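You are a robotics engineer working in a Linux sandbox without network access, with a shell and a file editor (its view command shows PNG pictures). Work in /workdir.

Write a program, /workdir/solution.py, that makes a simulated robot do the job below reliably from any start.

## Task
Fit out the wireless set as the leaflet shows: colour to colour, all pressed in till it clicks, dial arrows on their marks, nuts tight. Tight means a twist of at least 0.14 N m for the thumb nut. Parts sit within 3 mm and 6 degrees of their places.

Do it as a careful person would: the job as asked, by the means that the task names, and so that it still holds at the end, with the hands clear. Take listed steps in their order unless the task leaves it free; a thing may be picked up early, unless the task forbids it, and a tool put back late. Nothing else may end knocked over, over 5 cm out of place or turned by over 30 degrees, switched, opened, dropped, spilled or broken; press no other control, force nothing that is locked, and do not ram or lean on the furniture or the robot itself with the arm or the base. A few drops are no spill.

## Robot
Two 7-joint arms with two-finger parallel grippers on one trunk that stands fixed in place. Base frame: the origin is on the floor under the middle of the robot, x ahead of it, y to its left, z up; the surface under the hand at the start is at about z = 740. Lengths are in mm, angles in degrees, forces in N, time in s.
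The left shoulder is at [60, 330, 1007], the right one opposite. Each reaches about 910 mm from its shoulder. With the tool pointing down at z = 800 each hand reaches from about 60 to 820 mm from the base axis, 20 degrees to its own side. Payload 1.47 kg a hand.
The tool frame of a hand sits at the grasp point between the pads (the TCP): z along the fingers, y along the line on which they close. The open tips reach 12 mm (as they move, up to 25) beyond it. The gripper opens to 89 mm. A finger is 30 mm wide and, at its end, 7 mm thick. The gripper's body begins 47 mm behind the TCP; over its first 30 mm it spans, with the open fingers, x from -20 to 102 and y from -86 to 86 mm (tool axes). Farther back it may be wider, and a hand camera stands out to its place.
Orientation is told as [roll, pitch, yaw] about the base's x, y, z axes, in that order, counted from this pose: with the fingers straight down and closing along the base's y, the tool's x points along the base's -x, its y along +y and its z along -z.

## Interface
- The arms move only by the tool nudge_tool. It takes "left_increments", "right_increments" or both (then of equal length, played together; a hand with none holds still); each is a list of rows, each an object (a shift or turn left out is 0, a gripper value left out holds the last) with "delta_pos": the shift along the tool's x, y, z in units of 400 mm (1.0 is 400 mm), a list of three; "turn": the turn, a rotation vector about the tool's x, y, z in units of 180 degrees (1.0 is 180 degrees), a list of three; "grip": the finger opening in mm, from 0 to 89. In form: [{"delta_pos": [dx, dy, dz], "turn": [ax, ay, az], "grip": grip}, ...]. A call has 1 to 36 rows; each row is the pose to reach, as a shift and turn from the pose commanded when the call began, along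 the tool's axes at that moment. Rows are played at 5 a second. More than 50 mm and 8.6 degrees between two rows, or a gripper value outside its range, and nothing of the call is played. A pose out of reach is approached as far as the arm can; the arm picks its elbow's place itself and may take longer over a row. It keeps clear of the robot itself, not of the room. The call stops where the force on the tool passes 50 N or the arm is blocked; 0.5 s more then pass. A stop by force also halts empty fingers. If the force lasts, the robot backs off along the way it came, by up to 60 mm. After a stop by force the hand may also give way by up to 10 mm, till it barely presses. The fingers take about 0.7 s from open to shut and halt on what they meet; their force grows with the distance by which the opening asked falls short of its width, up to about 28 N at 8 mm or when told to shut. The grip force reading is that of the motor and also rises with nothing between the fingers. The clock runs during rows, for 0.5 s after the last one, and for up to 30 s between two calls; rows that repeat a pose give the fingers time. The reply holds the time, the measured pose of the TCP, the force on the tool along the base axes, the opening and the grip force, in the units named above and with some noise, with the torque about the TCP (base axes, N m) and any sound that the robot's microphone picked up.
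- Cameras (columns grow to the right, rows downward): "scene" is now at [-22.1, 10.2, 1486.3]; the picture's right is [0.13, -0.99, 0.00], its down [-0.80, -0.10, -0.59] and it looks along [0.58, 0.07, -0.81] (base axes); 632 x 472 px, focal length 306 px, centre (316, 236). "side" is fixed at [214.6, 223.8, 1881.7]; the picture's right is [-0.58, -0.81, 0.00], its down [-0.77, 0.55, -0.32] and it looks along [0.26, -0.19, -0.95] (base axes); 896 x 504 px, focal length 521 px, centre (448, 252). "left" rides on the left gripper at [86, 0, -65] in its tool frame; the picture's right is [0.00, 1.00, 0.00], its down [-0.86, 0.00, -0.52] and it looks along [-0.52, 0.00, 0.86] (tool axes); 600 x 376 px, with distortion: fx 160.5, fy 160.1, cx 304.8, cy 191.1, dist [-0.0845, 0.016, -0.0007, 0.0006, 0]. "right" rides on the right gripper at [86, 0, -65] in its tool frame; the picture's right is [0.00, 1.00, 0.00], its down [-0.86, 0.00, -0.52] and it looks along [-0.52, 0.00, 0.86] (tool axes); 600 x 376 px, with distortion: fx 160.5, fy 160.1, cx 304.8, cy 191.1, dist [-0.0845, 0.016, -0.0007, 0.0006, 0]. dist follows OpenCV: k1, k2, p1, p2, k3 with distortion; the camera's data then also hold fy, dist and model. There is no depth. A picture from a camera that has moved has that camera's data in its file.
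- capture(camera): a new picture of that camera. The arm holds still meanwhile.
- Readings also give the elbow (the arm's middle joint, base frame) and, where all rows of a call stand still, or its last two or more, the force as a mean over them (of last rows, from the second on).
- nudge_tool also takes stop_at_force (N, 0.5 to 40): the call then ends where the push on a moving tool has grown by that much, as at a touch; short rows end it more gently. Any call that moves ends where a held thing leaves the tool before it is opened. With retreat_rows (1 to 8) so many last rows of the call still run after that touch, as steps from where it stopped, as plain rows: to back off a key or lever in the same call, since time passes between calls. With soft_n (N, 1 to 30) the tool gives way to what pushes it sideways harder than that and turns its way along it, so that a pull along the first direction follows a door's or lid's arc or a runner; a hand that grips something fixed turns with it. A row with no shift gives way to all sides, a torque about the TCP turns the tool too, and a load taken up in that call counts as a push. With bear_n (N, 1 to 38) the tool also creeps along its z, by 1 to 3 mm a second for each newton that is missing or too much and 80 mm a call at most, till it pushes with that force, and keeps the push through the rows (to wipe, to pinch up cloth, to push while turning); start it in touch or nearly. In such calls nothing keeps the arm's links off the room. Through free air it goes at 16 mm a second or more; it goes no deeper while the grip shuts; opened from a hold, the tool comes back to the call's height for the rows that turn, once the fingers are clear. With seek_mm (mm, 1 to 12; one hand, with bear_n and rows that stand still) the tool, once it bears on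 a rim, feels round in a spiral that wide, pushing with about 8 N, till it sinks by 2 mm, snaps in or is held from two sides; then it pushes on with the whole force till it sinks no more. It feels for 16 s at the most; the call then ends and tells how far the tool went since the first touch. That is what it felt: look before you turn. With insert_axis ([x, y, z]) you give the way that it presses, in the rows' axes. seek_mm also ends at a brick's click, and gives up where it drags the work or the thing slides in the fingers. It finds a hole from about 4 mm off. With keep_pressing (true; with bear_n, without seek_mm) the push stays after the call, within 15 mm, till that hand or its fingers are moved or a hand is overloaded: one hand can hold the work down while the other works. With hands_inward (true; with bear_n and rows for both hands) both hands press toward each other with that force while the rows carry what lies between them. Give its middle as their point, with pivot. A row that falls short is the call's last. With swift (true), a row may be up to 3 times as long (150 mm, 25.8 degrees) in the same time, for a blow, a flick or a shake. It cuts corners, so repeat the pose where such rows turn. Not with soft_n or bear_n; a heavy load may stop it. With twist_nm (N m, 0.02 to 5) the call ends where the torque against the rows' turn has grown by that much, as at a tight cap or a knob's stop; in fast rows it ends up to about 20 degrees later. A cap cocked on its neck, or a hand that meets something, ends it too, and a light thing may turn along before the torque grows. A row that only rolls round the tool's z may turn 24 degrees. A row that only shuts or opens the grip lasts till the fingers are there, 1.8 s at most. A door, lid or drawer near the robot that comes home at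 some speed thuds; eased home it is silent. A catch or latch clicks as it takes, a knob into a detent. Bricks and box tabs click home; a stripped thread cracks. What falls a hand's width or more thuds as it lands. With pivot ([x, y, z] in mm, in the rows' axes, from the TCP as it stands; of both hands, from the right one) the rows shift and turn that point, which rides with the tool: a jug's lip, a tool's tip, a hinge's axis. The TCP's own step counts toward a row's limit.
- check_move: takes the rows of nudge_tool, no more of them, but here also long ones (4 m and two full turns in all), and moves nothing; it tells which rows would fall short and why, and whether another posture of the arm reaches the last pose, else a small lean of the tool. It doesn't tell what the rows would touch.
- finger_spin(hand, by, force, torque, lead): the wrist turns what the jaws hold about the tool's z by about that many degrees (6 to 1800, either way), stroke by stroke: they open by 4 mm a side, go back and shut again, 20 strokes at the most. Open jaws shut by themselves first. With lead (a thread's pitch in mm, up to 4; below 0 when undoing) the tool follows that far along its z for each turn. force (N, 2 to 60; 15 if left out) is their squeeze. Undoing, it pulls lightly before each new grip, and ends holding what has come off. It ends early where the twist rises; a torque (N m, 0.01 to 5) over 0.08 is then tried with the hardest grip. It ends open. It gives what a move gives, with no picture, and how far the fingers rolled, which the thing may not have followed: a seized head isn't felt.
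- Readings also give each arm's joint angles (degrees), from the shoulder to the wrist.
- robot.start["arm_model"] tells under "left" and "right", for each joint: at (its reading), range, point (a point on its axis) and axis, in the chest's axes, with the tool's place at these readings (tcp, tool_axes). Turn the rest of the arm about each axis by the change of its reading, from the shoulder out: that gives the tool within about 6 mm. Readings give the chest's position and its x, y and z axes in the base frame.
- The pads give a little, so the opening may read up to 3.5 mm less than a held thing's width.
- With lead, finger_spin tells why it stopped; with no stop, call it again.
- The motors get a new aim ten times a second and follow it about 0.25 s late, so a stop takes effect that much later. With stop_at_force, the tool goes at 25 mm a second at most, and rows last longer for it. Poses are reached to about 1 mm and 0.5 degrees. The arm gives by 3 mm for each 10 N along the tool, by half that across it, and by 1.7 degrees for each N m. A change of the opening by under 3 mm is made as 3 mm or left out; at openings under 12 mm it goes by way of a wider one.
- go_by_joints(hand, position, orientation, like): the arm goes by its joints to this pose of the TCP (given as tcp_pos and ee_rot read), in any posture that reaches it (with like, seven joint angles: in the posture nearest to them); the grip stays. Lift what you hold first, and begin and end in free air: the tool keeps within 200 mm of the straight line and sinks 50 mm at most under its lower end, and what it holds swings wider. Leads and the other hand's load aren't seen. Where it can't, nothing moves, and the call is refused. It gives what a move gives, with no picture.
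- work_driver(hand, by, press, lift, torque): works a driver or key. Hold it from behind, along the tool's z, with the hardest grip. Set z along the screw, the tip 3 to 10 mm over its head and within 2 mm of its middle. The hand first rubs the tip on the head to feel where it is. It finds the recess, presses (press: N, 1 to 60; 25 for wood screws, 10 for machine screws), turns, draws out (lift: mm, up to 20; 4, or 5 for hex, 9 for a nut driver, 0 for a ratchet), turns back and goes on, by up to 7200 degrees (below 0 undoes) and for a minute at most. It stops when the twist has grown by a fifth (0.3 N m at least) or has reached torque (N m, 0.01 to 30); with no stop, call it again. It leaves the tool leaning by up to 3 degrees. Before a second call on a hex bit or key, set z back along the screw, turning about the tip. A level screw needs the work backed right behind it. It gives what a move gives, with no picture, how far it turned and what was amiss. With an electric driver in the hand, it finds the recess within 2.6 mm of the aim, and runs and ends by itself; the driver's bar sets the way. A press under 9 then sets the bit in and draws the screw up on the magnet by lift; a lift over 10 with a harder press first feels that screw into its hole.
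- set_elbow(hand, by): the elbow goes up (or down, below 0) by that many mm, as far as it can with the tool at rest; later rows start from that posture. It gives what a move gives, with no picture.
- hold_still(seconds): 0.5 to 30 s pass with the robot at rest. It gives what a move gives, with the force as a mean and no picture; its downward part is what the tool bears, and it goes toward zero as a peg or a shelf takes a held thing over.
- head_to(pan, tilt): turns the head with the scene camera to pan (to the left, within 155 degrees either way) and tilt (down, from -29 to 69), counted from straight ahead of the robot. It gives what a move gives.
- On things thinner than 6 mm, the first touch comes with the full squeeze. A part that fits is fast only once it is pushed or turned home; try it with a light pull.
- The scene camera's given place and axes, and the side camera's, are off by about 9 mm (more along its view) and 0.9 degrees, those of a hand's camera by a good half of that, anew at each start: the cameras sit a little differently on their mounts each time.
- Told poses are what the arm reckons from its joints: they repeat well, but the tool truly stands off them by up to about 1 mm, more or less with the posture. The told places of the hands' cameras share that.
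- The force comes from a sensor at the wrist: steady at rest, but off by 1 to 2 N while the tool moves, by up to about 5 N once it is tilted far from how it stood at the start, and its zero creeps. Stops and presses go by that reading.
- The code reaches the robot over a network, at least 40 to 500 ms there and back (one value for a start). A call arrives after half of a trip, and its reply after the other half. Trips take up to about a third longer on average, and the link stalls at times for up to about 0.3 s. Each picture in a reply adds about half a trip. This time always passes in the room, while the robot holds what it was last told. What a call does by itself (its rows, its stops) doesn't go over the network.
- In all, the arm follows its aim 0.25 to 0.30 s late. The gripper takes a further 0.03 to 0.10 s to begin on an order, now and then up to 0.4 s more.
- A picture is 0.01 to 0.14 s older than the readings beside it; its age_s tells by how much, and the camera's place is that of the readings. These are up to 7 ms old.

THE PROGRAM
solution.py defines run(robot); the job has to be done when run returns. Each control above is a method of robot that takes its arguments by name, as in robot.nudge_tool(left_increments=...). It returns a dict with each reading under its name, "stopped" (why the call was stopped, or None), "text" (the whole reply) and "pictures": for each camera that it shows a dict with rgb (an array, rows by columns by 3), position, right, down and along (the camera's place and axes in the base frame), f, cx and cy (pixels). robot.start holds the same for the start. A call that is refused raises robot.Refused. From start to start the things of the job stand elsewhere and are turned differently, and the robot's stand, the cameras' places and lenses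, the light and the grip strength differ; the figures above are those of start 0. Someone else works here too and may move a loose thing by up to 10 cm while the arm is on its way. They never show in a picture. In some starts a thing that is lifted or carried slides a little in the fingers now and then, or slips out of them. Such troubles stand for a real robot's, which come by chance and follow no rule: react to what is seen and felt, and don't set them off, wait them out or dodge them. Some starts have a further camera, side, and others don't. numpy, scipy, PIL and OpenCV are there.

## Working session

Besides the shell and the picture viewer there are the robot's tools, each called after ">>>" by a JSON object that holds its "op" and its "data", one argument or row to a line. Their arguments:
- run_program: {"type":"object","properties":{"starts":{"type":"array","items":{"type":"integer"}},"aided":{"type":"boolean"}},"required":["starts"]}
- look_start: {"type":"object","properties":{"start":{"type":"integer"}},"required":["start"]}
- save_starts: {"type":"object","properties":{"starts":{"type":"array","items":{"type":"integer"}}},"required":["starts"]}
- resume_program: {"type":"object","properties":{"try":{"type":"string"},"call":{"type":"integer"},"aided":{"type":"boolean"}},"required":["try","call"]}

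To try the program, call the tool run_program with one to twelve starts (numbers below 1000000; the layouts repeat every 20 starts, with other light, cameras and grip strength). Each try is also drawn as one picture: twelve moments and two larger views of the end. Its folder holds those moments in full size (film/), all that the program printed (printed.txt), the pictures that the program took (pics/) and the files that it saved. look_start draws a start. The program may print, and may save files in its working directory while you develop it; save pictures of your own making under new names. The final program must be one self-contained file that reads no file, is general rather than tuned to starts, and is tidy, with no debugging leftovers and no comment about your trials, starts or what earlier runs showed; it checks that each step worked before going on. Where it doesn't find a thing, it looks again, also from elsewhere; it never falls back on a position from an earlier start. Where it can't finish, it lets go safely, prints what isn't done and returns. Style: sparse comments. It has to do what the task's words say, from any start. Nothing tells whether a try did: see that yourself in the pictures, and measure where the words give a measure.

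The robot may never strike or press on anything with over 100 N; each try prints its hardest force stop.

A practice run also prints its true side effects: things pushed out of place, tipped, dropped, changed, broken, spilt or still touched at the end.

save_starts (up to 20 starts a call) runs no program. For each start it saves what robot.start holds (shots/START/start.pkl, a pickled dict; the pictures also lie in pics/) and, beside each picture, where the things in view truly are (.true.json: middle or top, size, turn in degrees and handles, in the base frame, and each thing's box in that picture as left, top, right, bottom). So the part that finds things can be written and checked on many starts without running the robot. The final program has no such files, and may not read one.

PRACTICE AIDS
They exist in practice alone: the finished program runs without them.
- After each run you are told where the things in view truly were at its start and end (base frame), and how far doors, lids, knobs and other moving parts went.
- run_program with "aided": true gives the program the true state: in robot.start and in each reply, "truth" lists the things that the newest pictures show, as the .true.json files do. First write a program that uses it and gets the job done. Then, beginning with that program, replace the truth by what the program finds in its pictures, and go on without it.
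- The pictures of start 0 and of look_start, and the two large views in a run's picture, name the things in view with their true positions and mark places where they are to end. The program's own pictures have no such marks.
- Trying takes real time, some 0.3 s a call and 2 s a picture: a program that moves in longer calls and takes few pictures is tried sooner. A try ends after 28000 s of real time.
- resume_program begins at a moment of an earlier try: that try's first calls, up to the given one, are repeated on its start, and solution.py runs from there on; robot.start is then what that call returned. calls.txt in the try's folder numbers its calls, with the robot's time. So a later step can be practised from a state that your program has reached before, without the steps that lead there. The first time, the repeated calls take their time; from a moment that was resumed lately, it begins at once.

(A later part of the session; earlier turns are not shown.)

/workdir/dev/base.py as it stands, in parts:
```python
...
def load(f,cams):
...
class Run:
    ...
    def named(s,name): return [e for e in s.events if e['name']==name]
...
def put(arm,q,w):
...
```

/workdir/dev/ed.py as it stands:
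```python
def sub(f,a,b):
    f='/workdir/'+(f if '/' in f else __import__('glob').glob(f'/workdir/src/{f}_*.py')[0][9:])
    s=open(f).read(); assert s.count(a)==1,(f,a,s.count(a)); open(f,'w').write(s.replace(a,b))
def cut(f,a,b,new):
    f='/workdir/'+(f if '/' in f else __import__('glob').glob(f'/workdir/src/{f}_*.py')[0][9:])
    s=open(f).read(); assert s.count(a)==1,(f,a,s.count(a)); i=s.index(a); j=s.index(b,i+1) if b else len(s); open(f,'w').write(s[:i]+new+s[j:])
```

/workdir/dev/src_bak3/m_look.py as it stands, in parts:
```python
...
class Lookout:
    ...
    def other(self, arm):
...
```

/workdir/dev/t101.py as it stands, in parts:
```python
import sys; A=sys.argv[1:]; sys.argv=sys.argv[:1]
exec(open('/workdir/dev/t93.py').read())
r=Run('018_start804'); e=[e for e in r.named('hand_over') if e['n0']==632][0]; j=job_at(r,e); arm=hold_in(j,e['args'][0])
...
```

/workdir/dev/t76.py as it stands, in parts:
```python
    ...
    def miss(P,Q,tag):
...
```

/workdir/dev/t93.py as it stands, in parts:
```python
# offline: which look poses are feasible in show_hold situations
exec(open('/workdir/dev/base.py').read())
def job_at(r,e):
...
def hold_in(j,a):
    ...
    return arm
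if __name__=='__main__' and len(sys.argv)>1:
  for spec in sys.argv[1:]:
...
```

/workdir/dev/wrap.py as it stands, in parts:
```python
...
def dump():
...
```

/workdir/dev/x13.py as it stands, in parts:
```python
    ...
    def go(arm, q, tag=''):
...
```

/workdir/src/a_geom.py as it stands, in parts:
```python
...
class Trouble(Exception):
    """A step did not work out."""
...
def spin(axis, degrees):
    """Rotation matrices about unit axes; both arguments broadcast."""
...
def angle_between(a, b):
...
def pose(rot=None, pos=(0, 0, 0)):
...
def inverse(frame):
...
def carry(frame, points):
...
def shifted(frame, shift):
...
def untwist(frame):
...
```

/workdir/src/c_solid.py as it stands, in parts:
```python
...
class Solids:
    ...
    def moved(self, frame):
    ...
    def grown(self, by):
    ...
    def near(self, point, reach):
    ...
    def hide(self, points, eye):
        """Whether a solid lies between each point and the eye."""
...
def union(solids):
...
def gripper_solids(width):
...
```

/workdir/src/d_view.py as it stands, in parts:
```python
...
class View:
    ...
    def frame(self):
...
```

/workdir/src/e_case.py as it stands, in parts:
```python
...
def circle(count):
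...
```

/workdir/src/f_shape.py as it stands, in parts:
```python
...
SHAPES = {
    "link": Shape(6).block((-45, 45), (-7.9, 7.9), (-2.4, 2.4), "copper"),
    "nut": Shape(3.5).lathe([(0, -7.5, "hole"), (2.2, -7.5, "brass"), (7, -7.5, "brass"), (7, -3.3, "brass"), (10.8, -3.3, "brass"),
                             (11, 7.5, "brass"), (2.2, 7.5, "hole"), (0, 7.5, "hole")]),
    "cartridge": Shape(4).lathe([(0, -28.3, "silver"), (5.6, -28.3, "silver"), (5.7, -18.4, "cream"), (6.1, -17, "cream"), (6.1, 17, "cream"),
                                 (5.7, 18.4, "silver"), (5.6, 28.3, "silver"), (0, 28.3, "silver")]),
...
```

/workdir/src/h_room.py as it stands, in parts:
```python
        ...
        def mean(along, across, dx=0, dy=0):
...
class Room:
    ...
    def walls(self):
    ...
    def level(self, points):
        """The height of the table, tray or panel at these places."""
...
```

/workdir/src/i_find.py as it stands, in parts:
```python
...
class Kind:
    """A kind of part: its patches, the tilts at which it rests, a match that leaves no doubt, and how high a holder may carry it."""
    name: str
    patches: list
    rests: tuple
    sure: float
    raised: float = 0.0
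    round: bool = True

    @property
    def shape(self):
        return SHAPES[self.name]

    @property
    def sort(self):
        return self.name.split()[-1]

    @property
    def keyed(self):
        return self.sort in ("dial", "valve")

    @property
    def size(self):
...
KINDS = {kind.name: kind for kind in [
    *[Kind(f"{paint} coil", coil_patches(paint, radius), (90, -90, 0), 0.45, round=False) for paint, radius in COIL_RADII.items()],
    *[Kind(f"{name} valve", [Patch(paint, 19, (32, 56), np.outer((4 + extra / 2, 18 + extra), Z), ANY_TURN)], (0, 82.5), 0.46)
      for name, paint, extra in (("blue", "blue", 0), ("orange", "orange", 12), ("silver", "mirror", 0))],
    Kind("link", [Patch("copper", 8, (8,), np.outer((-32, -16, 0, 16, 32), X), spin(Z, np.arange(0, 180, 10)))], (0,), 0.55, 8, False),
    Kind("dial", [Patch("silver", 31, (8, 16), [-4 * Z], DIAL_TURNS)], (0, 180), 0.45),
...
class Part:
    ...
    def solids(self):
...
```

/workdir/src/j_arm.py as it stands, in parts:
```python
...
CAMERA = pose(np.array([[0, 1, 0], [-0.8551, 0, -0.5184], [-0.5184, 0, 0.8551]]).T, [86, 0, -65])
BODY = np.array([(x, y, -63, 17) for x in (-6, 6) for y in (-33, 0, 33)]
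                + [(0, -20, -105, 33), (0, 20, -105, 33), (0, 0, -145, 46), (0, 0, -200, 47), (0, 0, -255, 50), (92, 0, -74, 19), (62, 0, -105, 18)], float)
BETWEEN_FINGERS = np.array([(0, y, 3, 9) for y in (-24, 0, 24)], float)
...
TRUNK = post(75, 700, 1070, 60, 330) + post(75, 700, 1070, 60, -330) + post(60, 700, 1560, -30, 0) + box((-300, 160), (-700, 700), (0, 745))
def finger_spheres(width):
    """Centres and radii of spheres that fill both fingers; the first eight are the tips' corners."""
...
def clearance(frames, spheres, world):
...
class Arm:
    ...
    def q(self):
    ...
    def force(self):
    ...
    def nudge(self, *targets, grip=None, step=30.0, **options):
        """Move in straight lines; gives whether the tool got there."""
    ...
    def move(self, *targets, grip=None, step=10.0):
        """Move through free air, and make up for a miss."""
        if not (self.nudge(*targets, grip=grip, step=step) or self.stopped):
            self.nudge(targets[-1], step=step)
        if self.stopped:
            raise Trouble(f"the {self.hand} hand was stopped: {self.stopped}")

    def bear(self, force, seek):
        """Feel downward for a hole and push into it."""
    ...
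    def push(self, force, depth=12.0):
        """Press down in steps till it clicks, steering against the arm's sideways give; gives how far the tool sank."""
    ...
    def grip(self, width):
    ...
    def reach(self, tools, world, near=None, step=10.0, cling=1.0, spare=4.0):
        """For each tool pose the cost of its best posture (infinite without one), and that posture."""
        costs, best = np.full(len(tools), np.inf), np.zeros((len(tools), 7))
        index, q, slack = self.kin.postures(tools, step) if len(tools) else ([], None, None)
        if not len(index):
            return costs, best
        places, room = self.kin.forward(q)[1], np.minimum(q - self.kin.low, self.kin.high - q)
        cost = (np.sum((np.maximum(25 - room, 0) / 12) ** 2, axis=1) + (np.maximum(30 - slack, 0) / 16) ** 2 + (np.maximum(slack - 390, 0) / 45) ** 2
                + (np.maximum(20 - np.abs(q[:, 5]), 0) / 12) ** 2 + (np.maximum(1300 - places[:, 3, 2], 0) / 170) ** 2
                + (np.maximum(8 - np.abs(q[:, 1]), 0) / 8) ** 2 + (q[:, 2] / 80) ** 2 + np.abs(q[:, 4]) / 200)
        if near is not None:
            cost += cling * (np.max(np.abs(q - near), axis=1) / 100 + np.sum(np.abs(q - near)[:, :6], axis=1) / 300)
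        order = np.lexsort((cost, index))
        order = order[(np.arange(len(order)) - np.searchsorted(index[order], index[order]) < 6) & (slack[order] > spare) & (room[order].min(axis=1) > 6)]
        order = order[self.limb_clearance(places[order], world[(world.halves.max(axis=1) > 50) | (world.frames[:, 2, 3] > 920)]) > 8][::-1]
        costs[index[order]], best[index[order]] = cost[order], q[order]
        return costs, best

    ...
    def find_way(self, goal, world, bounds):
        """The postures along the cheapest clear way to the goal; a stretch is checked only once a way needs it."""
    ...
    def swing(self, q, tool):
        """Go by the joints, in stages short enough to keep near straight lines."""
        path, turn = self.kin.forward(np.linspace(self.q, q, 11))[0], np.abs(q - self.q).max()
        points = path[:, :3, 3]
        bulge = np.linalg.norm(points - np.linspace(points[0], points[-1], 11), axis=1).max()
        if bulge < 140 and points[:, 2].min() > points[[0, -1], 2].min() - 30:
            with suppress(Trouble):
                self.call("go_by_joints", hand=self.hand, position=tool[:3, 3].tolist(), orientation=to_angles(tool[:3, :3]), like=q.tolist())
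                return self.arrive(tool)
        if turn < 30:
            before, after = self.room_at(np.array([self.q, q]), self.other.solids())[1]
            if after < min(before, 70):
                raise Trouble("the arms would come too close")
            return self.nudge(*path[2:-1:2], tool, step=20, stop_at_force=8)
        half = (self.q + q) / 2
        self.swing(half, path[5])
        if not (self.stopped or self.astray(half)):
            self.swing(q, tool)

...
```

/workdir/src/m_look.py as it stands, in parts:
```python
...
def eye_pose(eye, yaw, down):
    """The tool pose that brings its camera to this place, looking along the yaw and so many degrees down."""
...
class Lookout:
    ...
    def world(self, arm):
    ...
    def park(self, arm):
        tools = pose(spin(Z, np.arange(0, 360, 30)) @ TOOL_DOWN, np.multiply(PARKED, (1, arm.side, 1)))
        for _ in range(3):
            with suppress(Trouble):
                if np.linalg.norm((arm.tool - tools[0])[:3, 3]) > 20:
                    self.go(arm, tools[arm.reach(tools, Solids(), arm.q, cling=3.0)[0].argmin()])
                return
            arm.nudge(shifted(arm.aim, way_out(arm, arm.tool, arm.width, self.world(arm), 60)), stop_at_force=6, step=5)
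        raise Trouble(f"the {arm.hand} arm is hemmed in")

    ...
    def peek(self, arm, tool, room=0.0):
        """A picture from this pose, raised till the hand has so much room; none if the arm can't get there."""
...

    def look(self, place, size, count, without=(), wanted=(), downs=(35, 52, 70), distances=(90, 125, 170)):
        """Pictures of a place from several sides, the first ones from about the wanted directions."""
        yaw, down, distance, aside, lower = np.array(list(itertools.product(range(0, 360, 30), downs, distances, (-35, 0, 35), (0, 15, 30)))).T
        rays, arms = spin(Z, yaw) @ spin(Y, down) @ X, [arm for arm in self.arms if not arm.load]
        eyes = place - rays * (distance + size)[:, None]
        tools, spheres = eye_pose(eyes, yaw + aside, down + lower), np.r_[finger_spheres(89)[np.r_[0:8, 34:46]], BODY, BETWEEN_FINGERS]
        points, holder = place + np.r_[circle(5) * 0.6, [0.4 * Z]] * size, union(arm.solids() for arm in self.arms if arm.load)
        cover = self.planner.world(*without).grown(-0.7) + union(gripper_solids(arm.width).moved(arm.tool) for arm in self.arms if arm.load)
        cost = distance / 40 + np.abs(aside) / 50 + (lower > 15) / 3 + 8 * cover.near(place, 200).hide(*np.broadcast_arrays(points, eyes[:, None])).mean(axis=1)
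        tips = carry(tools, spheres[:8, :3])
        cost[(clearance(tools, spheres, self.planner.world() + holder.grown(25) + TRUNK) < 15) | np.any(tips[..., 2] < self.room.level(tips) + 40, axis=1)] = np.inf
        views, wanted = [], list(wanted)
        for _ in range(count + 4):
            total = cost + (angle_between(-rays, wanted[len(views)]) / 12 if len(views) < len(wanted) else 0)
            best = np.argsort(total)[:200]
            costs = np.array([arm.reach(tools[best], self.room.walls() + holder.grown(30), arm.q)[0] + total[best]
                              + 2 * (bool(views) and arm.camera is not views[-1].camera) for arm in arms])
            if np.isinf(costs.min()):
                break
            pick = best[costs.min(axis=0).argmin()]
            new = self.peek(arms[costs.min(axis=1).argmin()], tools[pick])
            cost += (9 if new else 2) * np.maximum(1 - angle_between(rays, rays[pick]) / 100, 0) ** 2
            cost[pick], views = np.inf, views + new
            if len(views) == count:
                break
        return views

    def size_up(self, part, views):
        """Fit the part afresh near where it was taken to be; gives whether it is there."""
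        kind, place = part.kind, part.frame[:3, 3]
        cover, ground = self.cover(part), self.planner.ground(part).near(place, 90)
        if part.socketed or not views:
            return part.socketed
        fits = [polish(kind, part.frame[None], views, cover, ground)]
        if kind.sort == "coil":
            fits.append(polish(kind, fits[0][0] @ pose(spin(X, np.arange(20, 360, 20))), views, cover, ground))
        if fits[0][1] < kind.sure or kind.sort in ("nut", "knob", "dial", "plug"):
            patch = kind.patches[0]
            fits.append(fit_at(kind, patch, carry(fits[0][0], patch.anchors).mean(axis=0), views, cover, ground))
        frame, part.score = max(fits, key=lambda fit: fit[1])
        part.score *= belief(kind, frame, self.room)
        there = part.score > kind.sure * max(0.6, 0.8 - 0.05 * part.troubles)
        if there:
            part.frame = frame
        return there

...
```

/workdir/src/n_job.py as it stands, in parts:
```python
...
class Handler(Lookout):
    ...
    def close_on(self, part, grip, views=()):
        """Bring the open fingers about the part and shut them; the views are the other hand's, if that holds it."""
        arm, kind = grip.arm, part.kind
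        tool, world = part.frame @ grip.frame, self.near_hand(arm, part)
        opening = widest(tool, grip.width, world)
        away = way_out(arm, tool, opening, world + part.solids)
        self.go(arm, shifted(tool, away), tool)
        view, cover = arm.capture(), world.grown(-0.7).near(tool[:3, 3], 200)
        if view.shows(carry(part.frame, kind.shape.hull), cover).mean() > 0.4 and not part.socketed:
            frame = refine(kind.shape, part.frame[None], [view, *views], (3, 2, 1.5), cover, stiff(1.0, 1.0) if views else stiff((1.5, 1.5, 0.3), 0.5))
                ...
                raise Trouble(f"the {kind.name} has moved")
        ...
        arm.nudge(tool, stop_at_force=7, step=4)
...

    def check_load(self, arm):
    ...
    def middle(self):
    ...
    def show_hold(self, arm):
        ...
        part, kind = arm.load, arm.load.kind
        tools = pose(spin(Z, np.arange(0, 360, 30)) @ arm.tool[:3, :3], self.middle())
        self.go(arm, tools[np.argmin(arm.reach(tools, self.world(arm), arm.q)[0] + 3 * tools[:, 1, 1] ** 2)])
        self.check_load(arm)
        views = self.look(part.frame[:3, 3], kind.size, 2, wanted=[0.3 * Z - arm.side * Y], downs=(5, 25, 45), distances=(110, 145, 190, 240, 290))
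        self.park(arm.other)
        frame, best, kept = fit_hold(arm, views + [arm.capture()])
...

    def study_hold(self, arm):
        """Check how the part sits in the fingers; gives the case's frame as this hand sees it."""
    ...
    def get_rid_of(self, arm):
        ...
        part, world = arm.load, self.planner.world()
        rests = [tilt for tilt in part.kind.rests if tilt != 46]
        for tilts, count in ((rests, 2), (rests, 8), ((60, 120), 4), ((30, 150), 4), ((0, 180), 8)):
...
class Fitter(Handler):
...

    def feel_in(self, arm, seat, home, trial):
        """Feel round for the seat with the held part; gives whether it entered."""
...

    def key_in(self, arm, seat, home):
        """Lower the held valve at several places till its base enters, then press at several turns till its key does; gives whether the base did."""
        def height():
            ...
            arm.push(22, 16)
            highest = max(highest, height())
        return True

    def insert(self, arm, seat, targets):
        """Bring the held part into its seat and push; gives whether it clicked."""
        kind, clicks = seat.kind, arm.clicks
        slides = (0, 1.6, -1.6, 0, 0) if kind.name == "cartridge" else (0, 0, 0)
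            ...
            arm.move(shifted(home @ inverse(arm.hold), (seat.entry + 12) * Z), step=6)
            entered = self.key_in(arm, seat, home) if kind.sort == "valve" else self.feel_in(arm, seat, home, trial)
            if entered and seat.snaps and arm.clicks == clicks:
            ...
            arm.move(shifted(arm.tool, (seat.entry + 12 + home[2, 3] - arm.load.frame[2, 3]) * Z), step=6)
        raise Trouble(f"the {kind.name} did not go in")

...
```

```bash
cd /workdir && cat src/a_geom.py | sed -n 1,105p
```

```text
"""Fit out the wireless set: link, nuts, cartridge, knobs, dials, plugs, coils, valves."""
import itertools
from contextlib import suppress
from copy import copy
from dataclasses import dataclass, field
from functools import cached_property

import cv2
import numpy as np
from scipy import ndimage
from scipy.optimize import least_squares
from scipy.sparse.csgraph import dijkstra
from scipy.spatial.transform import Rotation

X, Y, Z = np.eye(3)
HANDS = ("left", "right")
TOOL_DOWN = np.diag([-1.0, 1.0, -1.0])


class Trouble(Exception):
    """A step did not work out."""


# ---------------------------------------------------------------- geometry

def unit(v):
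    v = np.asarray(v, float)
    return v / np.maximum(np.linalg.norm(v, axis=-1, keepdims=True), 1e-12)


def dot(a, b):
    return np.sum(np.multiply(a, b), axis=-1)


def wrap(degrees, period=360.0):
    return (degrees + period / 2) % period - period / 2


def spin(axis, degrees):
    """Rotation matrices about unit axes; both arguments broadcast."""
    axis, angle = np.asarray(axis, float), np.radians(degrees)[..., None, None]
    cross = np.cross(np.eye(3), axis[..., None, :])
    return np.eye(3) + np.sin(angle) * cross + (1 - np.cos(angle)) * (cross @ cross)


def turned(rot, v):
    return np.einsum("...ij,...j->...i", rot, v)


def angle_about(axis, a, b):
    return np.degrees(np.arctan2(dot(axis, np.cross(a, b)), dot(a, b) - dot(axis, a) * dot(axis, b)))


def angle_between(a, b):
    return np.degrees(np.arccos(np.clip(dot(unit(a), unit(b)), -1, 1)))


def align(a, b):
    """The least rotation that takes direction a to direction b."""
    return spin(unit(np.cross(a, b) + 1e-9 * X), angle_between(a, b))


def pose(rot=None, pos=(0, 0, 0)):
    rot, pos = np.eye(3) if rot is None else np.asarray(rot), np.asarray(pos, float)
    out = np.zeros(np.broadcast_shapes(rot.shape[:-2], pos.shape[:-1]) + (4, 4))
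    out[..., :3, :3], out[..., :3, 3], out[..., 3, 3] = rot, pos, 1
    return out


def inverse(frame):
    back = np.swapaxes(frame[..., :3, :3], -1, -2)
    return pose(back, -turned(back, frame[..., :3, 3]))


def carry(frame, points):
    return np.asarray(points) @ np.swapaxes(frame[..., :3, :3], -1, -2) + frame[..., None, :3, 3]


def shifted(frame, shift):
    return pose(frame[..., :3, :3], frame[..., :3, 3] + shift)


def twist(six):
    """A pose from a shift (mm) and a rotation vector (degrees)."""
    return pose(Rotation.from_rotvec(six[3:], degrees=True).as_matrix(), six[:3])


def untwist(frame):
    return np.r_[frame[:3, 3], Rotation.from_matrix(frame[:3, :3]).as_rotvec(degrees=True)]


def between(a, b, share):
    return a @ twist(untwist(inverse(a) @ b) * share)


def from_angles(angles):
    return Rotation.from_euler("xyz", angles, degrees=True).as_matrix() @ TOOL_DOWN


def to_angles(rot):
    m = rot @ TOOL_DOWN
    yaw = np.degrees(np.arctan2(m[1, 0], m[0, 0]))
    m = spin(Z, -yaw) @ m
    return [float(np.degrees(np.arctan2(-m[1, 2], m[1, 1]))), float(np.degrees(np.arctan2(-m[2, 0], m[0, 0]))), float(yaw)]
```

```bash
cd /workdir && cp -r src dev/src_bak8 && python - <<'E'
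exec(open('/workdir/dev/ed.py').read())
# 1: J6
sub('j',"+ (np.maximum(8 - np.abs(q[:, 1]), 0) / 8) ** 2 + (q[:, 2] / 80) ** 2 + np.abs(q[:, 4]) / 200)",
        "+ (np.maximum(-55 - q[:, 5], 0) / 8) ** 2 + (np.maximum(8 - np.abs(q[:, 1]), 0) / 8) ** 2 + (q[:, 2] / 80) ** 2 + np.abs(q[:, 4]) / 200)")
sub('j','''        """Go by the joints, in stages short enough to keep near straight lines."""''','''        """Go by the joints, in stages short enough to keep near straight lines and, with the wrist bent back, to this posture."""''')
sub('j',"if bulge < 140 and points[:, 2].min() > points[[0, -1], 2].min() - 30:","if bulge < 140 and points[:, 2].min() > points[[0, -1], 2].min() - 30 and (q[5] > -55 or turn < 30):")
# 7: caught
sub('j','''    @property
    def clicks(self):''','''    @property
    def caught(self):
        return self.load is not None and self.force[2] < -11

    @property
    def clicks(self):''')
sub('j','''        """Move through free air, and make up for a miss."""
        if not (self.nudge(*targets, grip=grip, step=step) or self.stopped):
            self.nudge(targets[-1], step=step)
''','''        """Move through free air, and make up for a miss; where the load is caught, give way sideways."""
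        if not (self.nudge(*targets, grip=grip, step=step) or self.stopped):
            self.nudge(targets[-1], step=step, **({"soft_n": 3} if self.caught else {}))
''')
sub('j','''        for _ in range(3):
            way = self.find_way(q, world, bounds)''','''        if self.caught:
            raise Trouble("the load is caught")
        for _ in range(3):
            way = self.find_way(q, world, bounds)''')
# 3: looks
cut('m','    def look(self, place, size','    def size_up(','''    def take_views(self, tools, rays, cost, count, wanted):
        """Pictures from the cheapest of these tool poses, along rays that lie far apart; the first ones from about the wanted sides."""
        arms, holder = [arm for arm in self.arms if not arm.load], union(arm.solids() for arm in self.arms if arm.load)
        spheres = np.r_[finger_spheres(89)[np.r_[0:8, 34:46]], BODY, BETWEEN_FINGERS]
        tips, views = carry(tools, spheres[:8, :3]), []
        cost[(clearance(tools, spheres, self.planner.world() + holder.grown(25) + TRUNK) < 15) | np.any(tips[..., 2] < self.room.level(tips) + 40, axis=1)] = np.inf
        for _ in range(count + 4):
            total = cost + (angle_between(-rays, wanted[len(views)]) / 12 if len(views) < len(wanted) else 0)
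            best = np.argsort(total)[:200]
            costs = np.array([arm.reach(tools[best], self.room.walls() + holder.grown(30), arm.q)[0] + total[best]
                              + 2 * (bool(views) and arm.camera is not views[-1].camera) for arm in arms])
            if np.isinf(costs.min()):
                break
            pick = best[costs.min(axis=0).argmin()]
            new = self.peek(arms[costs.min(axis=1).argmin()], tools[pick])
            cost += (9 if new else 2) * np.maximum(1 - angle_between(rays, rays[pick]) / 100, 0) ** 2
            cost[pick], views = np.inf, views + new
            if len(views) == count:
                break
        return views

    def look(self, place, size, count, without=(), wanted=(), downs=(35, 52, 70), distances=(90, 125, 170)):
        """Pictures of a place from several sides."""
        yaw, down, distance, aside, lower = np.array(list(itertools.product(range(0, 360, 30), downs, distances, (-35, 0, 35), (0, 15, 30)))).T
        rays, cover = spin(Z, yaw) @ spin(Y, down) @ X, self.planner.world(*without).grown(-0.7).near(place, 200)
        eyes, points = place - rays * (distance + size)[:, None], place + np.r_[circle(5) * 0.6, [0.4 * Z]] * size
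        cost = distance / 40 + np.abs(aside) / 50 + (lower > 15) / 3 + 8 * cover.hide(*np.broadcast_arrays(points, eyes[:, None])).mean(axis=1)
        return self.take_views(eye_pose(eyes, yaw + aside, down + lower), rays, cost, count, wanted)

    def look_at_load(self, arm):
        """The other hand's pictures of what this one holds: across the fingers, between them, and from a third side."""
        part, axes = arm.load, arm.tool[:3, (1, 0)].T
        yaw, down, roll, distance, lower = np.array(list(itertools.product(range(0, 360, 20), (-20, 5, 30), range(0, 360, 90), (80, 110, 150, 200), (-30, 0)))).T
        aims = pose(spin(Z, yaw) @ spin(Y, down) @ spin(X, roll), part.frame[:3, 3])
        tools = aims @ eye_pose(-np.outer(distance + part.kind.size, X), 0, lower)
        points, eyes = np.broadcast_arrays(carry(part.frame, part.kind.shape.skin[::12, :3]), (tools @ CAMERA)[:, None, :3, 3])
        cost = distance / 25 + 4 * gripper_solids(arm.width + 2).moved(arm.tool).hide(points, eyes).mean(axis=1)
        return self.take_views(tools, aims[:, :3, 0], cost, 3, -arm.side * np.sign(axes[:, 1:2]) * axes)

''')
sub('n','''        tools = pose(spin(Z, np.arange(0, 360, 30)) @ arm.tool[:3, :3], self.middle())
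        self.go(arm, tools[np.argmin(arm.reach(tools, self.world(arm), arm.q)[0] + 3 * tools[:, 1, 1] ** 2)])
        self.check_load(arm)
        views = self.look(part.frame[:3, 3], kind.size, 2, wanted=[0.3 * Z - arm.side * Y], downs=(5, 25, 45), distances=(110, 145, 190, 240, 290))
''','''        tools = pose(spin(Z, np.arange(0, 360, 15)) @ arm.tool[:3, :3], self.middle())
        self.go(arm, tools[np.argmin(arm.reach(tools, self.world(arm), arm.q)[0] + 8 * np.abs(np.abs(tools[:, 1, 1]) - 0.75))])
        self.check_load(arm)
        views = self.look_at_load(arm)
''')
# 5
sub('n',"rests = [tilt for tilt in part.kind.rests if tilt != 46]",'rests = [tilt for tilt in part.kind.rests if tilt != (0 if part.kind.sort == "coil" else 46)]')
# 6
sub('n','''        self.go(arm, shifted(tool, away), tool)
        view, cover''','''        if clearance(shifted(tool, away), finger_spheres(arm.width), world + part.solids) < 6:
            arm.grip(opening)
        self.go(arm, shifted(tool, away), tool)
        view, cover''')
# 2
cut('n','    def feel_in(','    def key_in(','''    def feel_in(self, arm, seat, home, trial, last):
        """Feel round for the seat with the held part and push; gives whether the part may be left there."""
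        tool, clicks = home @ inverse(arm.hold), arm.clicks
        arm.move(shifted(tool, (seat.entry + 3) * Z), step=6)
        arm.bear(12 if seat.snaps else 10, 3 + min(trial, 2))
        self.check_load(arm)
        aside, above = np.linalg.norm((arm.tool - tool)[:2, 3]), (arm.tool - tool)[2, 3]
        entered = -6 < above < seat.snug and aside < 3.8 + 0.6 * trial
        if not (entered and seat.snaps) or arm.clicks > clicks:
            return entered
        sunk = arm.push(42, 9)
        self.check_load(arm)
        return last or (sunk > 7 if seat.kind.name == "cartridge" else aside < 2.3 and above > -0.7 and sunk < 9)

''')
sub('n','''            highest = max(highest, height())
        return True
''','''            highest = max(highest, height())
        if arm.clicks == clicks:
            arm.push(29)
            self.check_load(arm)
        return True
''')
cut('n','            entered = self.key_in(arm, seat, home) if','        raise Trouble(f"the {kind.name} did not go in")','''            entered = self.key_in(arm, seat, home) if kind.sort == "valve" else self.feel_in(arm, seat, home, trial, trial + 1 == len(slides))
            if entered or arm.clicks > clicks:
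                return arm.clicks > clicks
            arm.move(shifted(arm.tool, (seat.entry + 12 + home[2, 3] - arm.load.frame[2, 3]) * Z), step=6)
            if arm.caught:
                return False
''')
E
grep -n "def gripper_solids" -A14 src/*.py; grep -n "def hide" -A14 src/c_solid.py; python - <<'E'
exec(open('/workdir/dev/base.py').read())
for k in KINDS: print(k,len(SHAPES[k].skin),end='; ')
E
```

```text
src/c_solid.py:78:def gripper_solids(width):
src/c_solid.py-79-    tip, half = tip_reach(width), width / 2
src/c_solid.py-80-    solids = box((-21, 21), (-49, 49), (-140, -47))
src/c_solid.py-81-    for side in (-1, 1):
src/c_solid.py-82-        solids += box((-15, 15), (side * half, side * (half + 8)), (tip - 42, tip))
src/c_solid.py-83-        solids += box((-13, 13), (side * (half - 1), side * (half + 17)), (tip - 70, tip - 42))
src/c_solid.py-84-        solids += box((-10, 10), (side * half, side * (half + 29)), (-75, tip - 53))
src/c_solid.py-85-        solids += box((-10, 10), (side * half, side * (half + 42)), (-75, tip - 63))
src/c_solid.py-86-    return solids
src/c_solid.py-87-
src/c_solid.py-88-
45:    def hide(self, points, eye):
46-        """Whether a solid lies between each point and the eye."""
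47-        start, end = np.array(self.local(points)), np.array(self.local(eye))
48-        way = end - start + 1e-6
49-        edges = np.array([(side * self.halves.T[:, None] - start) / way for side in (-1, 1)])
50-        enter, leave = edges.min(axis=0), edges.max(axis=0)
51-        a, b = np.sum(way[:2] ** 2, axis=0), np.sum(way[:2] * start[:2], axis=0)
52-        root = b * b - a * (np.sum(start[:2] ** 2, axis=0) - self.halves[:, 0] ** 2)
53-        half = np.sqrt(np.maximum(root, 0))
54-        enter[:2] = np.where(self.rounded, (-b - half) / a, enter[:2])
55-        leave[:2] = np.where(self.rounded, (-b + half) / a, leave[:2])
56-        hit = np.maximum(enter.max(axis=0), 0) < np.minimum(leave.min(axis=0), 1)
57-        return hit.any(axis=1).reshape(np.shape(points)[:-1])
58-
59-
green coil 182; red coil 153; cream coil 141; blue valve 232; orange valve 243; silver valve 232; link 80; dial 99; red plug 59; yellow plug 59; blue plug 59; nut 74; knob 81; cartridge 76; 
```

```bash
cd /workdir && cat > dev/t108.py <<'E'
# offline: new look_at_load on earlier show_hold situations
exec(open('/workdir/dev/t93.py').read().split("if __name__")[0])
import collections
cnt=collections.Counter()
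for run in sys.argv[1:]:
    r=Run(run); seen=collections.Counter()
    for e in r.named('study_hold')+r.named('show_hold'):
        a=e['args'][0]
        if a[5] is None: continue
        sort=a[5][1].split()[-1]; seen[sort]+=1
        if seen[sort]>1: continue
        j=job_at(r,e); arm=hold_in(j,a); t0=time.time()
        def travel(self,q,tool,world,bounds,stages):
            way=self.find_way(q,world,bounds)
            if len(way)>stages: cnt['winding']+=1; raise Trouble('winding')
            put(self,q,self.width)
            if self.load: self.load.frame=self.tool@self.hold
        Arm.travel=travel
        class V: pass
        def capture(self):
            v=V(); v.camera=self.camera; v.eye=(self.tool@CAMERA)[:3,3]; return v
        Arm.capture=capture
        tools = pose(spin(Z, np.arange(0, 360, 15)) @ arm.tool[:3, :3], j.middle())
        j.go(arm, tools[np.argmin(arm.reach(tools, j.world(arm), arm.q)[0] + 8 * np.abs(np.abs(tools[:, 1, 1]) - 0.75))])
        vs=j.look_at_load(arm); c=arm.load.frame[:3,3]
        print(run[-3:],arm.hand[0],'%-12s'%a[5][1],'tilt %2.0f'%angle_between(arm.tool[:3,2],-Z),'yy %.2f'%arm.tool[1,1],'|',*['d%3.0f y%3.0f x%3.0f z%3.0f |'%(np.linalg.norm(v.eye-c),*[angle_between(v.eye-c,arm.tool[:3,k]) for k in (1,0,2)]) for v in vs],'%.1fs'%(time.time()-t0))
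print(cnt)
E
OMP_NUM_THREADS=1 python dev/t108.py 018_start804 018_start805 018_start803 016_start714
```

```text
804 r link         tilt 30 yy -0.71 | d126 y165 x105 z 87 | d156 y 86 x176 z 90 | d126 y 86 x130 z 40 | 0.7s
804 l nut          tilt  0 yy -0.70 | d 93 y 40 x123 z 70 | d 93 y 76 x165 z 95 | d123 y112 x141 z120 | 0.7s
804 r cartridge    tilt  0 yy -0.71 | d109 y173 x 85 z 95 | d109 y 86 x150 z120 | d109 y123 x140 z 70 | 1.0s
804 r knob         tilt 86 yy -0.76 | d 96 y163 x 97 z 75 | d 96 y116 x148 z107 | d 96 y118 x 70 z 35 | 0.7s
804 r dial         tilt  0 yy -0.75 | d113 y157 x101 z 70 | d113 y 89 x150 z120 | d113 y 22 x 98 z 70 | 1.2s
804 l red plug     tilt 45 yy 0.70 | d 99 y173 x 97 z 91 | d219 y104 x 52 z138 | 10.7s
804 l green coil   tilt 45 yy 0.71 | d132 y164 x 76 z 83 | d132 y 86 x 16 z 75 | d132 y  7 x 83 z 90 | 1.1s
804 l silver valve tilt 60 yy 0.71 | d130 y164 x 78 z 80 | d130 y 68 x 34 z 65 | d130 y104 x 81 z 17 | 0.7s
805 r link         tilt 30 yy -0.71 | d126 y165 x105 z 87 | d156 y 86 x176 z 90 | d126 y104 x128 z 42 | 0.5s
805 l nut          tilt  0 yy 0.70 | d123 y155 x 76 z 70 | d 93 y105 x 16 z 95 | d123 y 48 x 49 z 70 | 0.7s
805 r cartridge    tilt 15 yy -0.69 | d109 y163 x104 z 81 | d109 y 81 x160 z 72 | d109 y 94 x150 z120 | 1.0s
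805 r knob         tilt 15 yy -0.70 | d 96 y155 x 81 z 67 | d126 y 85 x 11 z 80 | d166 y 85 x 16 z105 | 9.9s
805 l dial         tilt  0 yy -0.79 | d113 y 21 x 83 z 70 | d113 y 68 x 23 z 95 | 10.1s
805 r red plug     tilt 30 yy -0.68 | d 99 y165 x 80 z 79 | d 99 y 95 x  8 z 96 | d 99 y 84 x 24 z 67 | 4.4s
805 r green coil   tilt 58 yy 0.77 | d132 y 21 x102 z107 | d132 y 29 x 71 z111 | 6.1s
805 l silver valve tilt 75 yy 0.70 | d130 y164 x 81 z 77 | d130 y 85 x 45 z 45 | d130 y 30 x 60 z 93 | 0.6s
803 r link         tilt 30 yy 0.74 | d126 y 13 x 77 z 88 | d156 y 92 x  2 z 90 | d126 y157 x110 z 79 | 0.7s
803 l nut          tilt  0 yy -0.68 | d 93 y  5 x 87 z 95 | d 93 y 77 x167 z 95 | d 93 y134 x129 z 70 | 0.7s
803 l cartridge    tilt 30 yy -0.67 | d109 y  5 x 90 z 95 | d109 y 97 x173 z 90 | d109 y174 x 95 z 93 | 0.7s
803 l knob         tilt  0 yy -0.74 | d 96 y 34 x116 z 70 | 5.4s
803 r dial         tilt 15 yy -0.72 | d143 y165 x102 z 99 | d143 y 86 x174 z 85 | d113 y 21 x101 z 72 | 0.8s
803 l red plug     tilt 74 yy 0.74 | d 99 y171 x 98 z 87 | d 99 y117 x 70 z 35 | d 99 y104 x133 z 46 | 0.4s
803 l green coil   tilt 45 yy -0.74 | d132 y 13 x 78 z 85 | d132 y 92 x 15 z 75 | d132 y 51 x137 z104 | 0.5s
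803 l silver valve tilt 60 yy 0.70 | d130 y164 x 78 z 79 | d130 y 85 x 30 z 60 | d130 y  7 x 83 z 88 | 0.6s
714 l link         tilt 30 yy 0.71 | d126 y173 x 92 z 97 | d156 y 86 x  4 z 90 | d126 y 48 x 66 z 51 | 0.7s
714 l nut          tilt  0 yy 0.71 | d123 y155 x 76 z 70 | d 93 y105 x 16 z 95 | d 93 y 32 x 67 z 70 | 1.0s
714 l cartridge    tilt  0 yy -0.71 | d109 y  7 x 85 z 95 | d109 y 94 x150 z120 | d109 y132 x131 z 70 | 0.7s
714 r knob         tilt 57 yy -0.73 | d 96 y160 x 75 z 77 | d 96 y110 x 33 z 65 | d 96 y106 x157 z105 | 0.6s
714 l dial         tilt 15 yy -0.68 | d113 y 26 x111 z 75 | d143 y 97 x171 z 85 | d143 y 96 x135 z135 | 0.5s
714 l red plug     tilt 45 yy -0.71 | d 99 y 16 x104 z 83 | d 99 y 94 x164 z 75 | d 99 y132 x103 z 45 | 0.5s
714 l green coil   tilt 45 yy -0.71 | d132 y 35 x110 z118 | d162 y 95 x154 z115 | d132 y 33 x 79 z121 | 2.0s
714 l silver valve tilt 45 yy -0.71 | d130 y 16 x104 z 83 | d130 y 94 x165 z 75 | d130 y132 x103 z 45 | 0.6s
Counter({'winding': 13})
```

```bash
cd /workdir && sed -i 's/            way=self.find_way(q,world,bounds)$/            try: way=self.find_way(q,world,bounds)\n            except Trouble: cnt["noway"]+=1; print("   noway",np.round(self.q),np.round(q),self.room_at(np.array([self.q,q]),world)[1]); raise/; s/cnt\[.winding.\]+=1;/cnt["winding"]+=1; print("   winding",len(way),np.round(self.q),np.round(q));/' dev/t108.py && OMP_NUM_THREADS=1 python dev/t108.py 018_start805 018_start803 | grep -B0 -A1 "noway\|winding" | cut -c1-170
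```

```text
   noway [ -9.  55.  10.  62.  50. 129. -40.] [ 63.  52.  -6.  82. -63. 105. 138.] [50.87 43.15]
   winding 4 [ -9.  55.  10.  62.  50. 129. -40.] [ 73.  38. -14. 109. -74.  86. 145.]
   noway [ -9.  55.  10.  62.  50. 129. -40.] [ 65.  48.   2.  98. -73. 127.  55.] [50.87 48.18]
   noway [ -9.  55.  10.  62.  50. 129. -40.] [  44.   55.   16.  102. -103.  123.  152.] [50.87 15.72]
805 r knob         tilt 15 yy -0.70 | d 96 y155 x 81 z 67 | d126 y 85 x 11 z 80 | d166 y 85 x 16 z105 | 10.2s
   winding 5 [   6.   56.    8.   76.   69.   98. -132.] [ 69.  41.  -3.  81. -56.  87. 125.]
   winding 4 [   6.   56.    8.   76.   69.   98. -132.] [ 89.  35. -16. 108. -92. 101. -40.]
   winding 4 [   6.   56.    8.   76.   69.   98. -132.] [ 67.  23.  -1. 109. -70.  68. 128.]
   winding 4 [   6.   56.    8.   76.   69.   98. -132.] [  73.   42.   -5.  107. -115.   95. -118.]
   winding 4 [   6.   56.    8.   76.   69.   98. -132.] [ 76.  56. -11.  77. -67.  96. 132.]
805 l dial         tilt  0 yy -0.79 | d113 y 21 x 83 z 70 | d113 y 68 x 23 z 95 | 9.9s
   winding 4 [  -3.   42.    4.   78.   48.   97. -130.] [ 65.  36.  -3. 108. -77.  92. 145.]
805 r red plug     tilt 30 yy -0.68 | d 99 y165 x 80 z 79 | d 99 y 95 x  8 z 96 | d 99 y 84 x 24 z 67 | 4.7s
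   noway [  -6.   48.   12.   66.   44.   98. -122.] [  58.   22.    6.  153. -137.  108.  -95.] [45.67 45.9 ]
   noway [ -11.   42.   10.   99.   73.   90. -140.] [ 77.  67. -31.  62. -46. 101. 122.] [16.27 16.54]
   noway [ -11.   42.   10.   99.   73.   90. -140.] [ 77.  70. -27.  51. -70. 119. -70.] [16.27 31.38]
   noway [ -11.   42.   10.   99.   73.   90. -140.] [ 79.  66. -33.  53. -51. 110. 112.] [16.27  9.83]
805 r green coil   tilt 58 yy 0.77 | d132 y 21 x102 z107 | d132 y 29 x 71 z111 | 6.0s
--
   winding 4 [  65.   31.   -1.  126. -138.   93. -105.] [   3.   56.   14.   78.   66.   94. -132.]
   winding 4 [  65.   31.   -1.  126. -138.   93. -105.] [   6.   57.    6.   74.   69.  100. -132.]
   winding 4 [  65.   31.   -1.  126. -138.   93. -105.] [ -15.   45.   34.  106.   74.   67. -142.]
   winding 4 [  65.   31.   -1.  126. -138.   93. -105.] [ -9.  66.  33.  50.  42. 117. -25.]
   winding 4 [  65.   31.   -1.  126. -138.   93. -105.] [  4.  52.  -1.  93.  81. 122. -52.]
   winding 4 [  65.   31.   -1.  126. -138.   93. -105.] [  -2.   21.   11.  108.   62.   71. -125.]
803 l knob         tilt  0 yy -0.74 | d 96 y 34 x116 z 70 | 5.4s
--
Counter({'winding': 13, 'noway': 7})
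```

```bash
cd /workdir && python - <<'E'
exec(open('/workdir/dev/ed.py').read())
sub('m','''            pick = best[costs.min(axis=0).argmin()]
            new = self.peek(arms[costs.min(axis=1).argmin()], tools[pick])
''','''            arm, pick = arms[costs.min(axis=1).argmin()], best[costs.min(axis=0).argmin()]
            new = self.peek(arm, tools[pick])
            if arm.other.load and not new:
                self.park(arm)
''')
E
OMP_NUM_THREADS=1 python dev/t108.py 018_start805 018_start803 018_start817 | grep -A1 "noway\|winding" | cut -c1-170
```

```text
   noway [ -9.  55.  10.  62.  50. 129. -40.] [ 63.  52.  -6.  82. -63. 105. 138.] [50.87 43.15]
805 r knob         tilt 15 yy -0.70 | d 96 y155 x 81 z 67 | d126 y 85 x 11 z 80 | d 96 y 95 x159 z110 | 4.5s
   winding 5 [   6.   56.    8.   76.   69.   98. -132.] [ 69.  41.  -3.  81. -56.  87. 125.]
805 l dial         tilt  0 yy -0.79 | d113 y 21 x 83 z 70 | d113 y 68 x 23 z 95 | d143 y 73 x154 z 70 | 4.9s
   winding 4 [  -3.   42.    4.   78.   48.   97. -130.] [ 65.  36.  -3. 108. -77.  92. 145.]
805 r red plug     tilt 30 yy -0.68 | d 99 y165 x 80 z 79 | d 99 y 95 x  8 z 96 | d169 y 81 x171 z 93 | 5.9s
   noway [  -6.   48.   12.   66.   44.   98. -122.] [  58.   22.    6.  153. -137.  108.  -95.] [45.67 45.9 ]
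   noway [-16.  25.   3. 157. 124. 110.  88.] [ 77.  67. -31.  62. -46. 101. 122.] [52.23 16.54]
805 r green coil   tilt 58 yy 0.77 | d132 y 21 x102 z107 | d252 y 92 x 38 z128 | d162 y 32 x 60 z 81 | 4.2s
--
   winding 4 [  65.   31.   -1.  126. -138.   93. -105.] [   3.   56.   14.   78.   66.   94. -132.]
   noway [ -15.   45.   34.  106.   74.   67. -142.] [ 70.  41.  -6.  83. -54.  84. 125.] [43.92 47.11]
803 l knob         tilt  0 yy -0.74 | d 96 y 34 x116 z 70 | d 96 y 53 x 38 z 95 | d126 y108 x162 z 95 | 4.3s
--
   winding 4 [  -9.   56.   11.   77.   58.  105. -135.] [ -6.  22.   8. 147. 141.  99.  95.]
   winding 4 [-11.  -7.  15. 152. 135.  60. 115.] [ 73.  38. -14. 108. -73.  87. 145.]
   winding 4 [-34. -35.   8. 121.   4.  94.   2.] [ 79.  59. -25. 101. -77.  96. 152.]
817 r cartridge    tilt 15 yy 0.68 | d109 y 18 x 75 z 81 | d139 y 93 x  7 z 96 | d109 y 38 x 76 z 56 | 5.9s
   winding 4 [ -7.  27.  26. 147. 152.  98.  82.] [ 76.  59. -11.  71. -67.  98. 130.]
817 l knob         tilt 15 yy -0.71 | d126 y 25 x109 z 74 | d167 y 95 x173 z 85 | d166 y 94 x135 z135 | 0.9s
--
   noway [ -6.  23.  10. 158. 124. 107. -92.] [  82.   66.  -32.   77.  -71.   96. -138.] [49.48 17.96]
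   noway [ -34.  -35.    8.  121.    4.   94. -148.] [ 72.  76. -19.  53. -60. 135.  30.] [126.82  55.1 ]
817 r green coil   tilt 45 yy -0.71 | d132 y147 x 79 z121 | d162 y104 x152 z114 | d162 y 49 x135 z103 | 4.0s
--
Counter({'winding': 7, 'noway': 6})
```

```bash
cd /workdir && cat > dev/t109.py <<'E'
# own-camera check at hover: ratio vs. true error
exec(open('/workdir/dev/base.py').read())
import collections
rows=[]
for d in sorted(glob.glob('runs/01[4568]_*')):
    if not os.path.exists(d+'/events.pkl'): continue
    ev=pickle.load(open(d+'/events.pkl','rb'))['events']
    for i,e in enumerate(ev):
        if e['name']=='fit_hold' and len(e['args'][1])==1 and ev[i-1]['name']=='study_hold' and 'result' in e:
            a=e['args'][0]; f=a[2]@a[4]; k=KINDS[a[5][1]]
            up=f[2,2]>0.999 or (k.name=='cartridge' and abs(f[2,2])<.03)
            if not up or f[2,3]>930 or f[2,3]<835: continue
            T=[t for t in e['truth'] if 'centre' in t and k.name in t['name']]
            if not T: continue
            t=min(T,key=lambda t:np.linalg.norm(t['centre']-f[:3,3])); off=np.array(t['centre'])-f[:3,3]+{'coil':13.5,'valve':2,'plug':1}.get(k.sort,0)*Z
            if np.linalg.norm(off)>25: continue
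            tilt=t.get('tilt',0); tilt=abs(tilt-90) if k.name=='cartridge' and tilt>45 else tilt
            fr,best,kept=e['result']; slid,tilted=np.linalg.norm(untwist(inverse(f)@fr).reshape(2,3),axis=1)
            rows.append((k.sort,best/k.sure,best/max(kept,1e-3),slid,tilted,np.linalg.norm(off[:2]),off[2],tilt,d[5:17],e['n0']))
pickle.dump(rows,open('/tmp/rows109.pkl','wb'))
for s in sorted({r[0] for r in rows}):
    R=[r for r in rows if r[0]==s]; a=np.array([r[1:8] for r in R],float); bad=(a[:,6]>7)|(a[:,4]>4)|(np.abs(a[:,5])>5)
    old=(a[:,0]<.4)|((a[:,1]>1.2)&((a[:,2]>4.5)|(a[:,3]>10)))
    new=(a[:,0]<.4)|(a[:,1]>1.4)|((a[:,1]>1.2)&((a[:,2]>3)|(a[:,3]>8)))
    new2=(a[:,0]<.5)|(a[:,1]>1.3)|((a[:,1]>1.12)&((a[:,2]>3)|(a[:,3]>8)))
    print(s,len(R),'bad',bad.sum(),*[f'{n}: hit {(t&bad).sum()} false {(t&~bad).sum()};' for n,t in (('old',old),('new',new),('new2',new2))])
    for r,b,n in zip(R,bad,new):
        if b and not n and s in('plug','coil','valve','cartridge'): print('    missed','best %.2f ratio %.2f slid %.1f tilted %.0f | xy %.1f z %.1f tilt %.0f'%r[1:8],*r[8:])
E
python dev/t109.py
```

```text
cartridge 49 bad 26 old: hit 4 false 3; new: hit 4 false 3; new2: hit 6 false 5;
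    missed best 1.11 ratio 1.16 slid 3.2 tilted 1 | xy 0.4 z -0.2 tilt 19 014_start503 264
    missed best 1.01 ratio 1.02 slid 3.3 tilted 1 | xy 0.8 z -0.0 tilt 19 014_start504 306
    missed best 0.92 ratio 1.24 slid 1.4 tilted 0 | xy 1.2 z 0.1 tilt 9 014_start510 272
    missed best 1.13 ratio 1.12 slid 0.8 tilted 0 | xy 1.6 z 1.7 tilt 23 014_start511 235
    missed best 1.22 ratio 1.08 slid 1.4 tilted 45 | xy 0.8 z -0.1 tilt 20 014_start514 238
    missed best 0.98 ratio 1.00 slid 0.1 tilted 0 | xy 0.4 z -0.0 tilt 23 014_start519 300
    missed best 1.20 ratio 1.03 slid 2.9 tilted 0 | xy 0.7 z 0.2 tilt 11 015_start601 314
    missed best 0.87 ratio 1.02 slid 1.1 tilted 15 | xy 0.5 z -0.2 tilt 11 015_start605 336
    missed best 1.11 ratio 1.03 slid 0.6 tilted 0 | xy 0.4 z 1.0 tilt 12 015_start606 257
    missed best 1.12 ratio 1.01 slid 3.2 tilted 1 | xy 0.8 z 0.2 tilt 11 015_start608 256
    missed best 1.32 ratio 1.05 slid 3.0 tilted 0 | xy 0.6 z -0.1 tilt 11 015_start613 311
    missed best 1.20 ratio 1.07 slid 0.8 tilted 0 | xy 0.2 z 0.7 tilt 20 015_start615 310
    missed best 1.22 ratio 1.03 slid 0.2 tilted 1 | xy 1.2 z -0.1 tilt 23 016_start703 236
    missed best 1.09 ratio 1.13 slid 2.1 tilted 11 | xy 0.3 z 0.6 tilt 11 016_start706 314
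    missed best 1.06 ratio 1.02 slid 3.7 tilted 1 | xy 1.5 z 1.0 tilt 8 016_start710 278
    missed best 1.11 ratio 1.03 slid 3.0 tilted 1 | xy 0.7 z -0.1 tilt 20 016_start711 229
    missed best 1.15 ratio 1.05 slid 1.0 tilted 0 | xy 1.6 z 0.1 tilt 19 016_start717 363
    missed best 0.90 ratio 1.00 slid 0.1 tilted 0 | xy 0.7 z 0.2 tilt 11 018_start805 298
    missed best 1.02 ratio 1.00 slid 0.1 tilted 0 | xy 0.7 z 0.6 tilt 19 018_start813 339
    missed best 1.12 ratio 1.11 slid 1.2 tilted 26 | xy 0.5 z -1.0 tilt 21 018_start815 240
    missed best 1.07 ratio 1.10 slid 3.6 tilted 1 | xy 0.3 z 0.6 tilt 11 018_start817 259
    missed best 0.96 ratio 1.10 slid 0.9 tilted 13 | xy 1.6 z 0.9 tilt 11 018_start819 269
coil 162 bad 15 old: hit 6 false 35; new: hit 9 false 42; new2: hit 10 false 60;
    missed best 0.99 ratio 1.19 slid 8.6 tilted 1 | xy 5.3 z -1.0 tilt 9 014_start510 713
    missed best 1.03 ratio 1.12 slid 0.9 tilted 3 | xy 5.2 z 1.6 tilt 30 014_start519 804
    missed best 1.14 ratio 1.06 slid 0.4 tilted 40 | xy 4.1 z 2.2 tilt 12 014_start519 818
    missed best 1.29 ratio 1.06 slid 4.0 tilted 0 | xy 0.4 z 12.3 tilt 0 018_start805 1158
    missed best 1.48 ratio 1.01 slid 0.5 tilted 20 | xy 1.1 z 12.0 tilt 0 018_start805 1876
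    missed best 1.50 ratio 1.02 slid 3.6 tilted 0 | xy 0.1 z 7.6 tilt 1 018_start805 1896
dial 96 bad 1 old: hit 1 false 8; new: hit 1 false 14; new2: hit 1 false 22;
knob 96 bad 0 old: hit 0 false 4; new: hit 0 false 6; new2: hit 0 false 21;
link 54 bad 3 old: hit 0 false 2; new: hit 0 false 4; new2: hit 0 false 6;
nut 140 bad 4 old: hit 2 false 26; new: hit 3 false 37; new2: hit 3 false 47;
plug 175 bad 16 old: hit 11 false 54; new: hit 12 false 79; new2: hit 13 false 102;
    missed best 1.10 ratio 1.01 slid 0.3 tilted 1 | xy 2.3 z 3.4 tilt 13 016_start707 577
    missed best 1.23 ratio 1.05 slid 0.4 tilted 1 | xy 1.0 z -0.0 tilt 49 018_start801 491
    missed best 1.14 ratio 1.01 slid 0.1 tilted 0 | xy 1.2 z -0.2 tilt 48 018_start801 508
    missed best 0.80 ratio 1.14 slid 1.6 tilted 12 | xy 2.5 z 1.3 tilt 8 018_start803 656
valve 80 bad 12 old: hit 4 false 0; new: hit 7 false 10; new2: hit 9 false 17;
    missed best 0.97 ratio 1.02 slid 0.1 tilted 0 | xy 4.0 z 2.6 tilt 11 014_start517 1536
    missed best 1.00 ratio 1.13 slid 3.6 tilted 1 | xy 2.3 z -5.0 tilt 1 015_start609 2520
    missed best 1.11 ratio 1.09 slid 0.8 tilted 0 | xy 4.2 z 5.4 tilt 5 016_start712 954
    missed best 0.76 ratio 1.19 slid 3.9 tilted 0 | xy 3.5 z 7.4 tilt 6 016_start719 1172
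    missed best 0.51 ratio 1.05 slid 14.9 tilted 45 | xy 3.3 z 4.4 tilt 14 016_start719 1405
```

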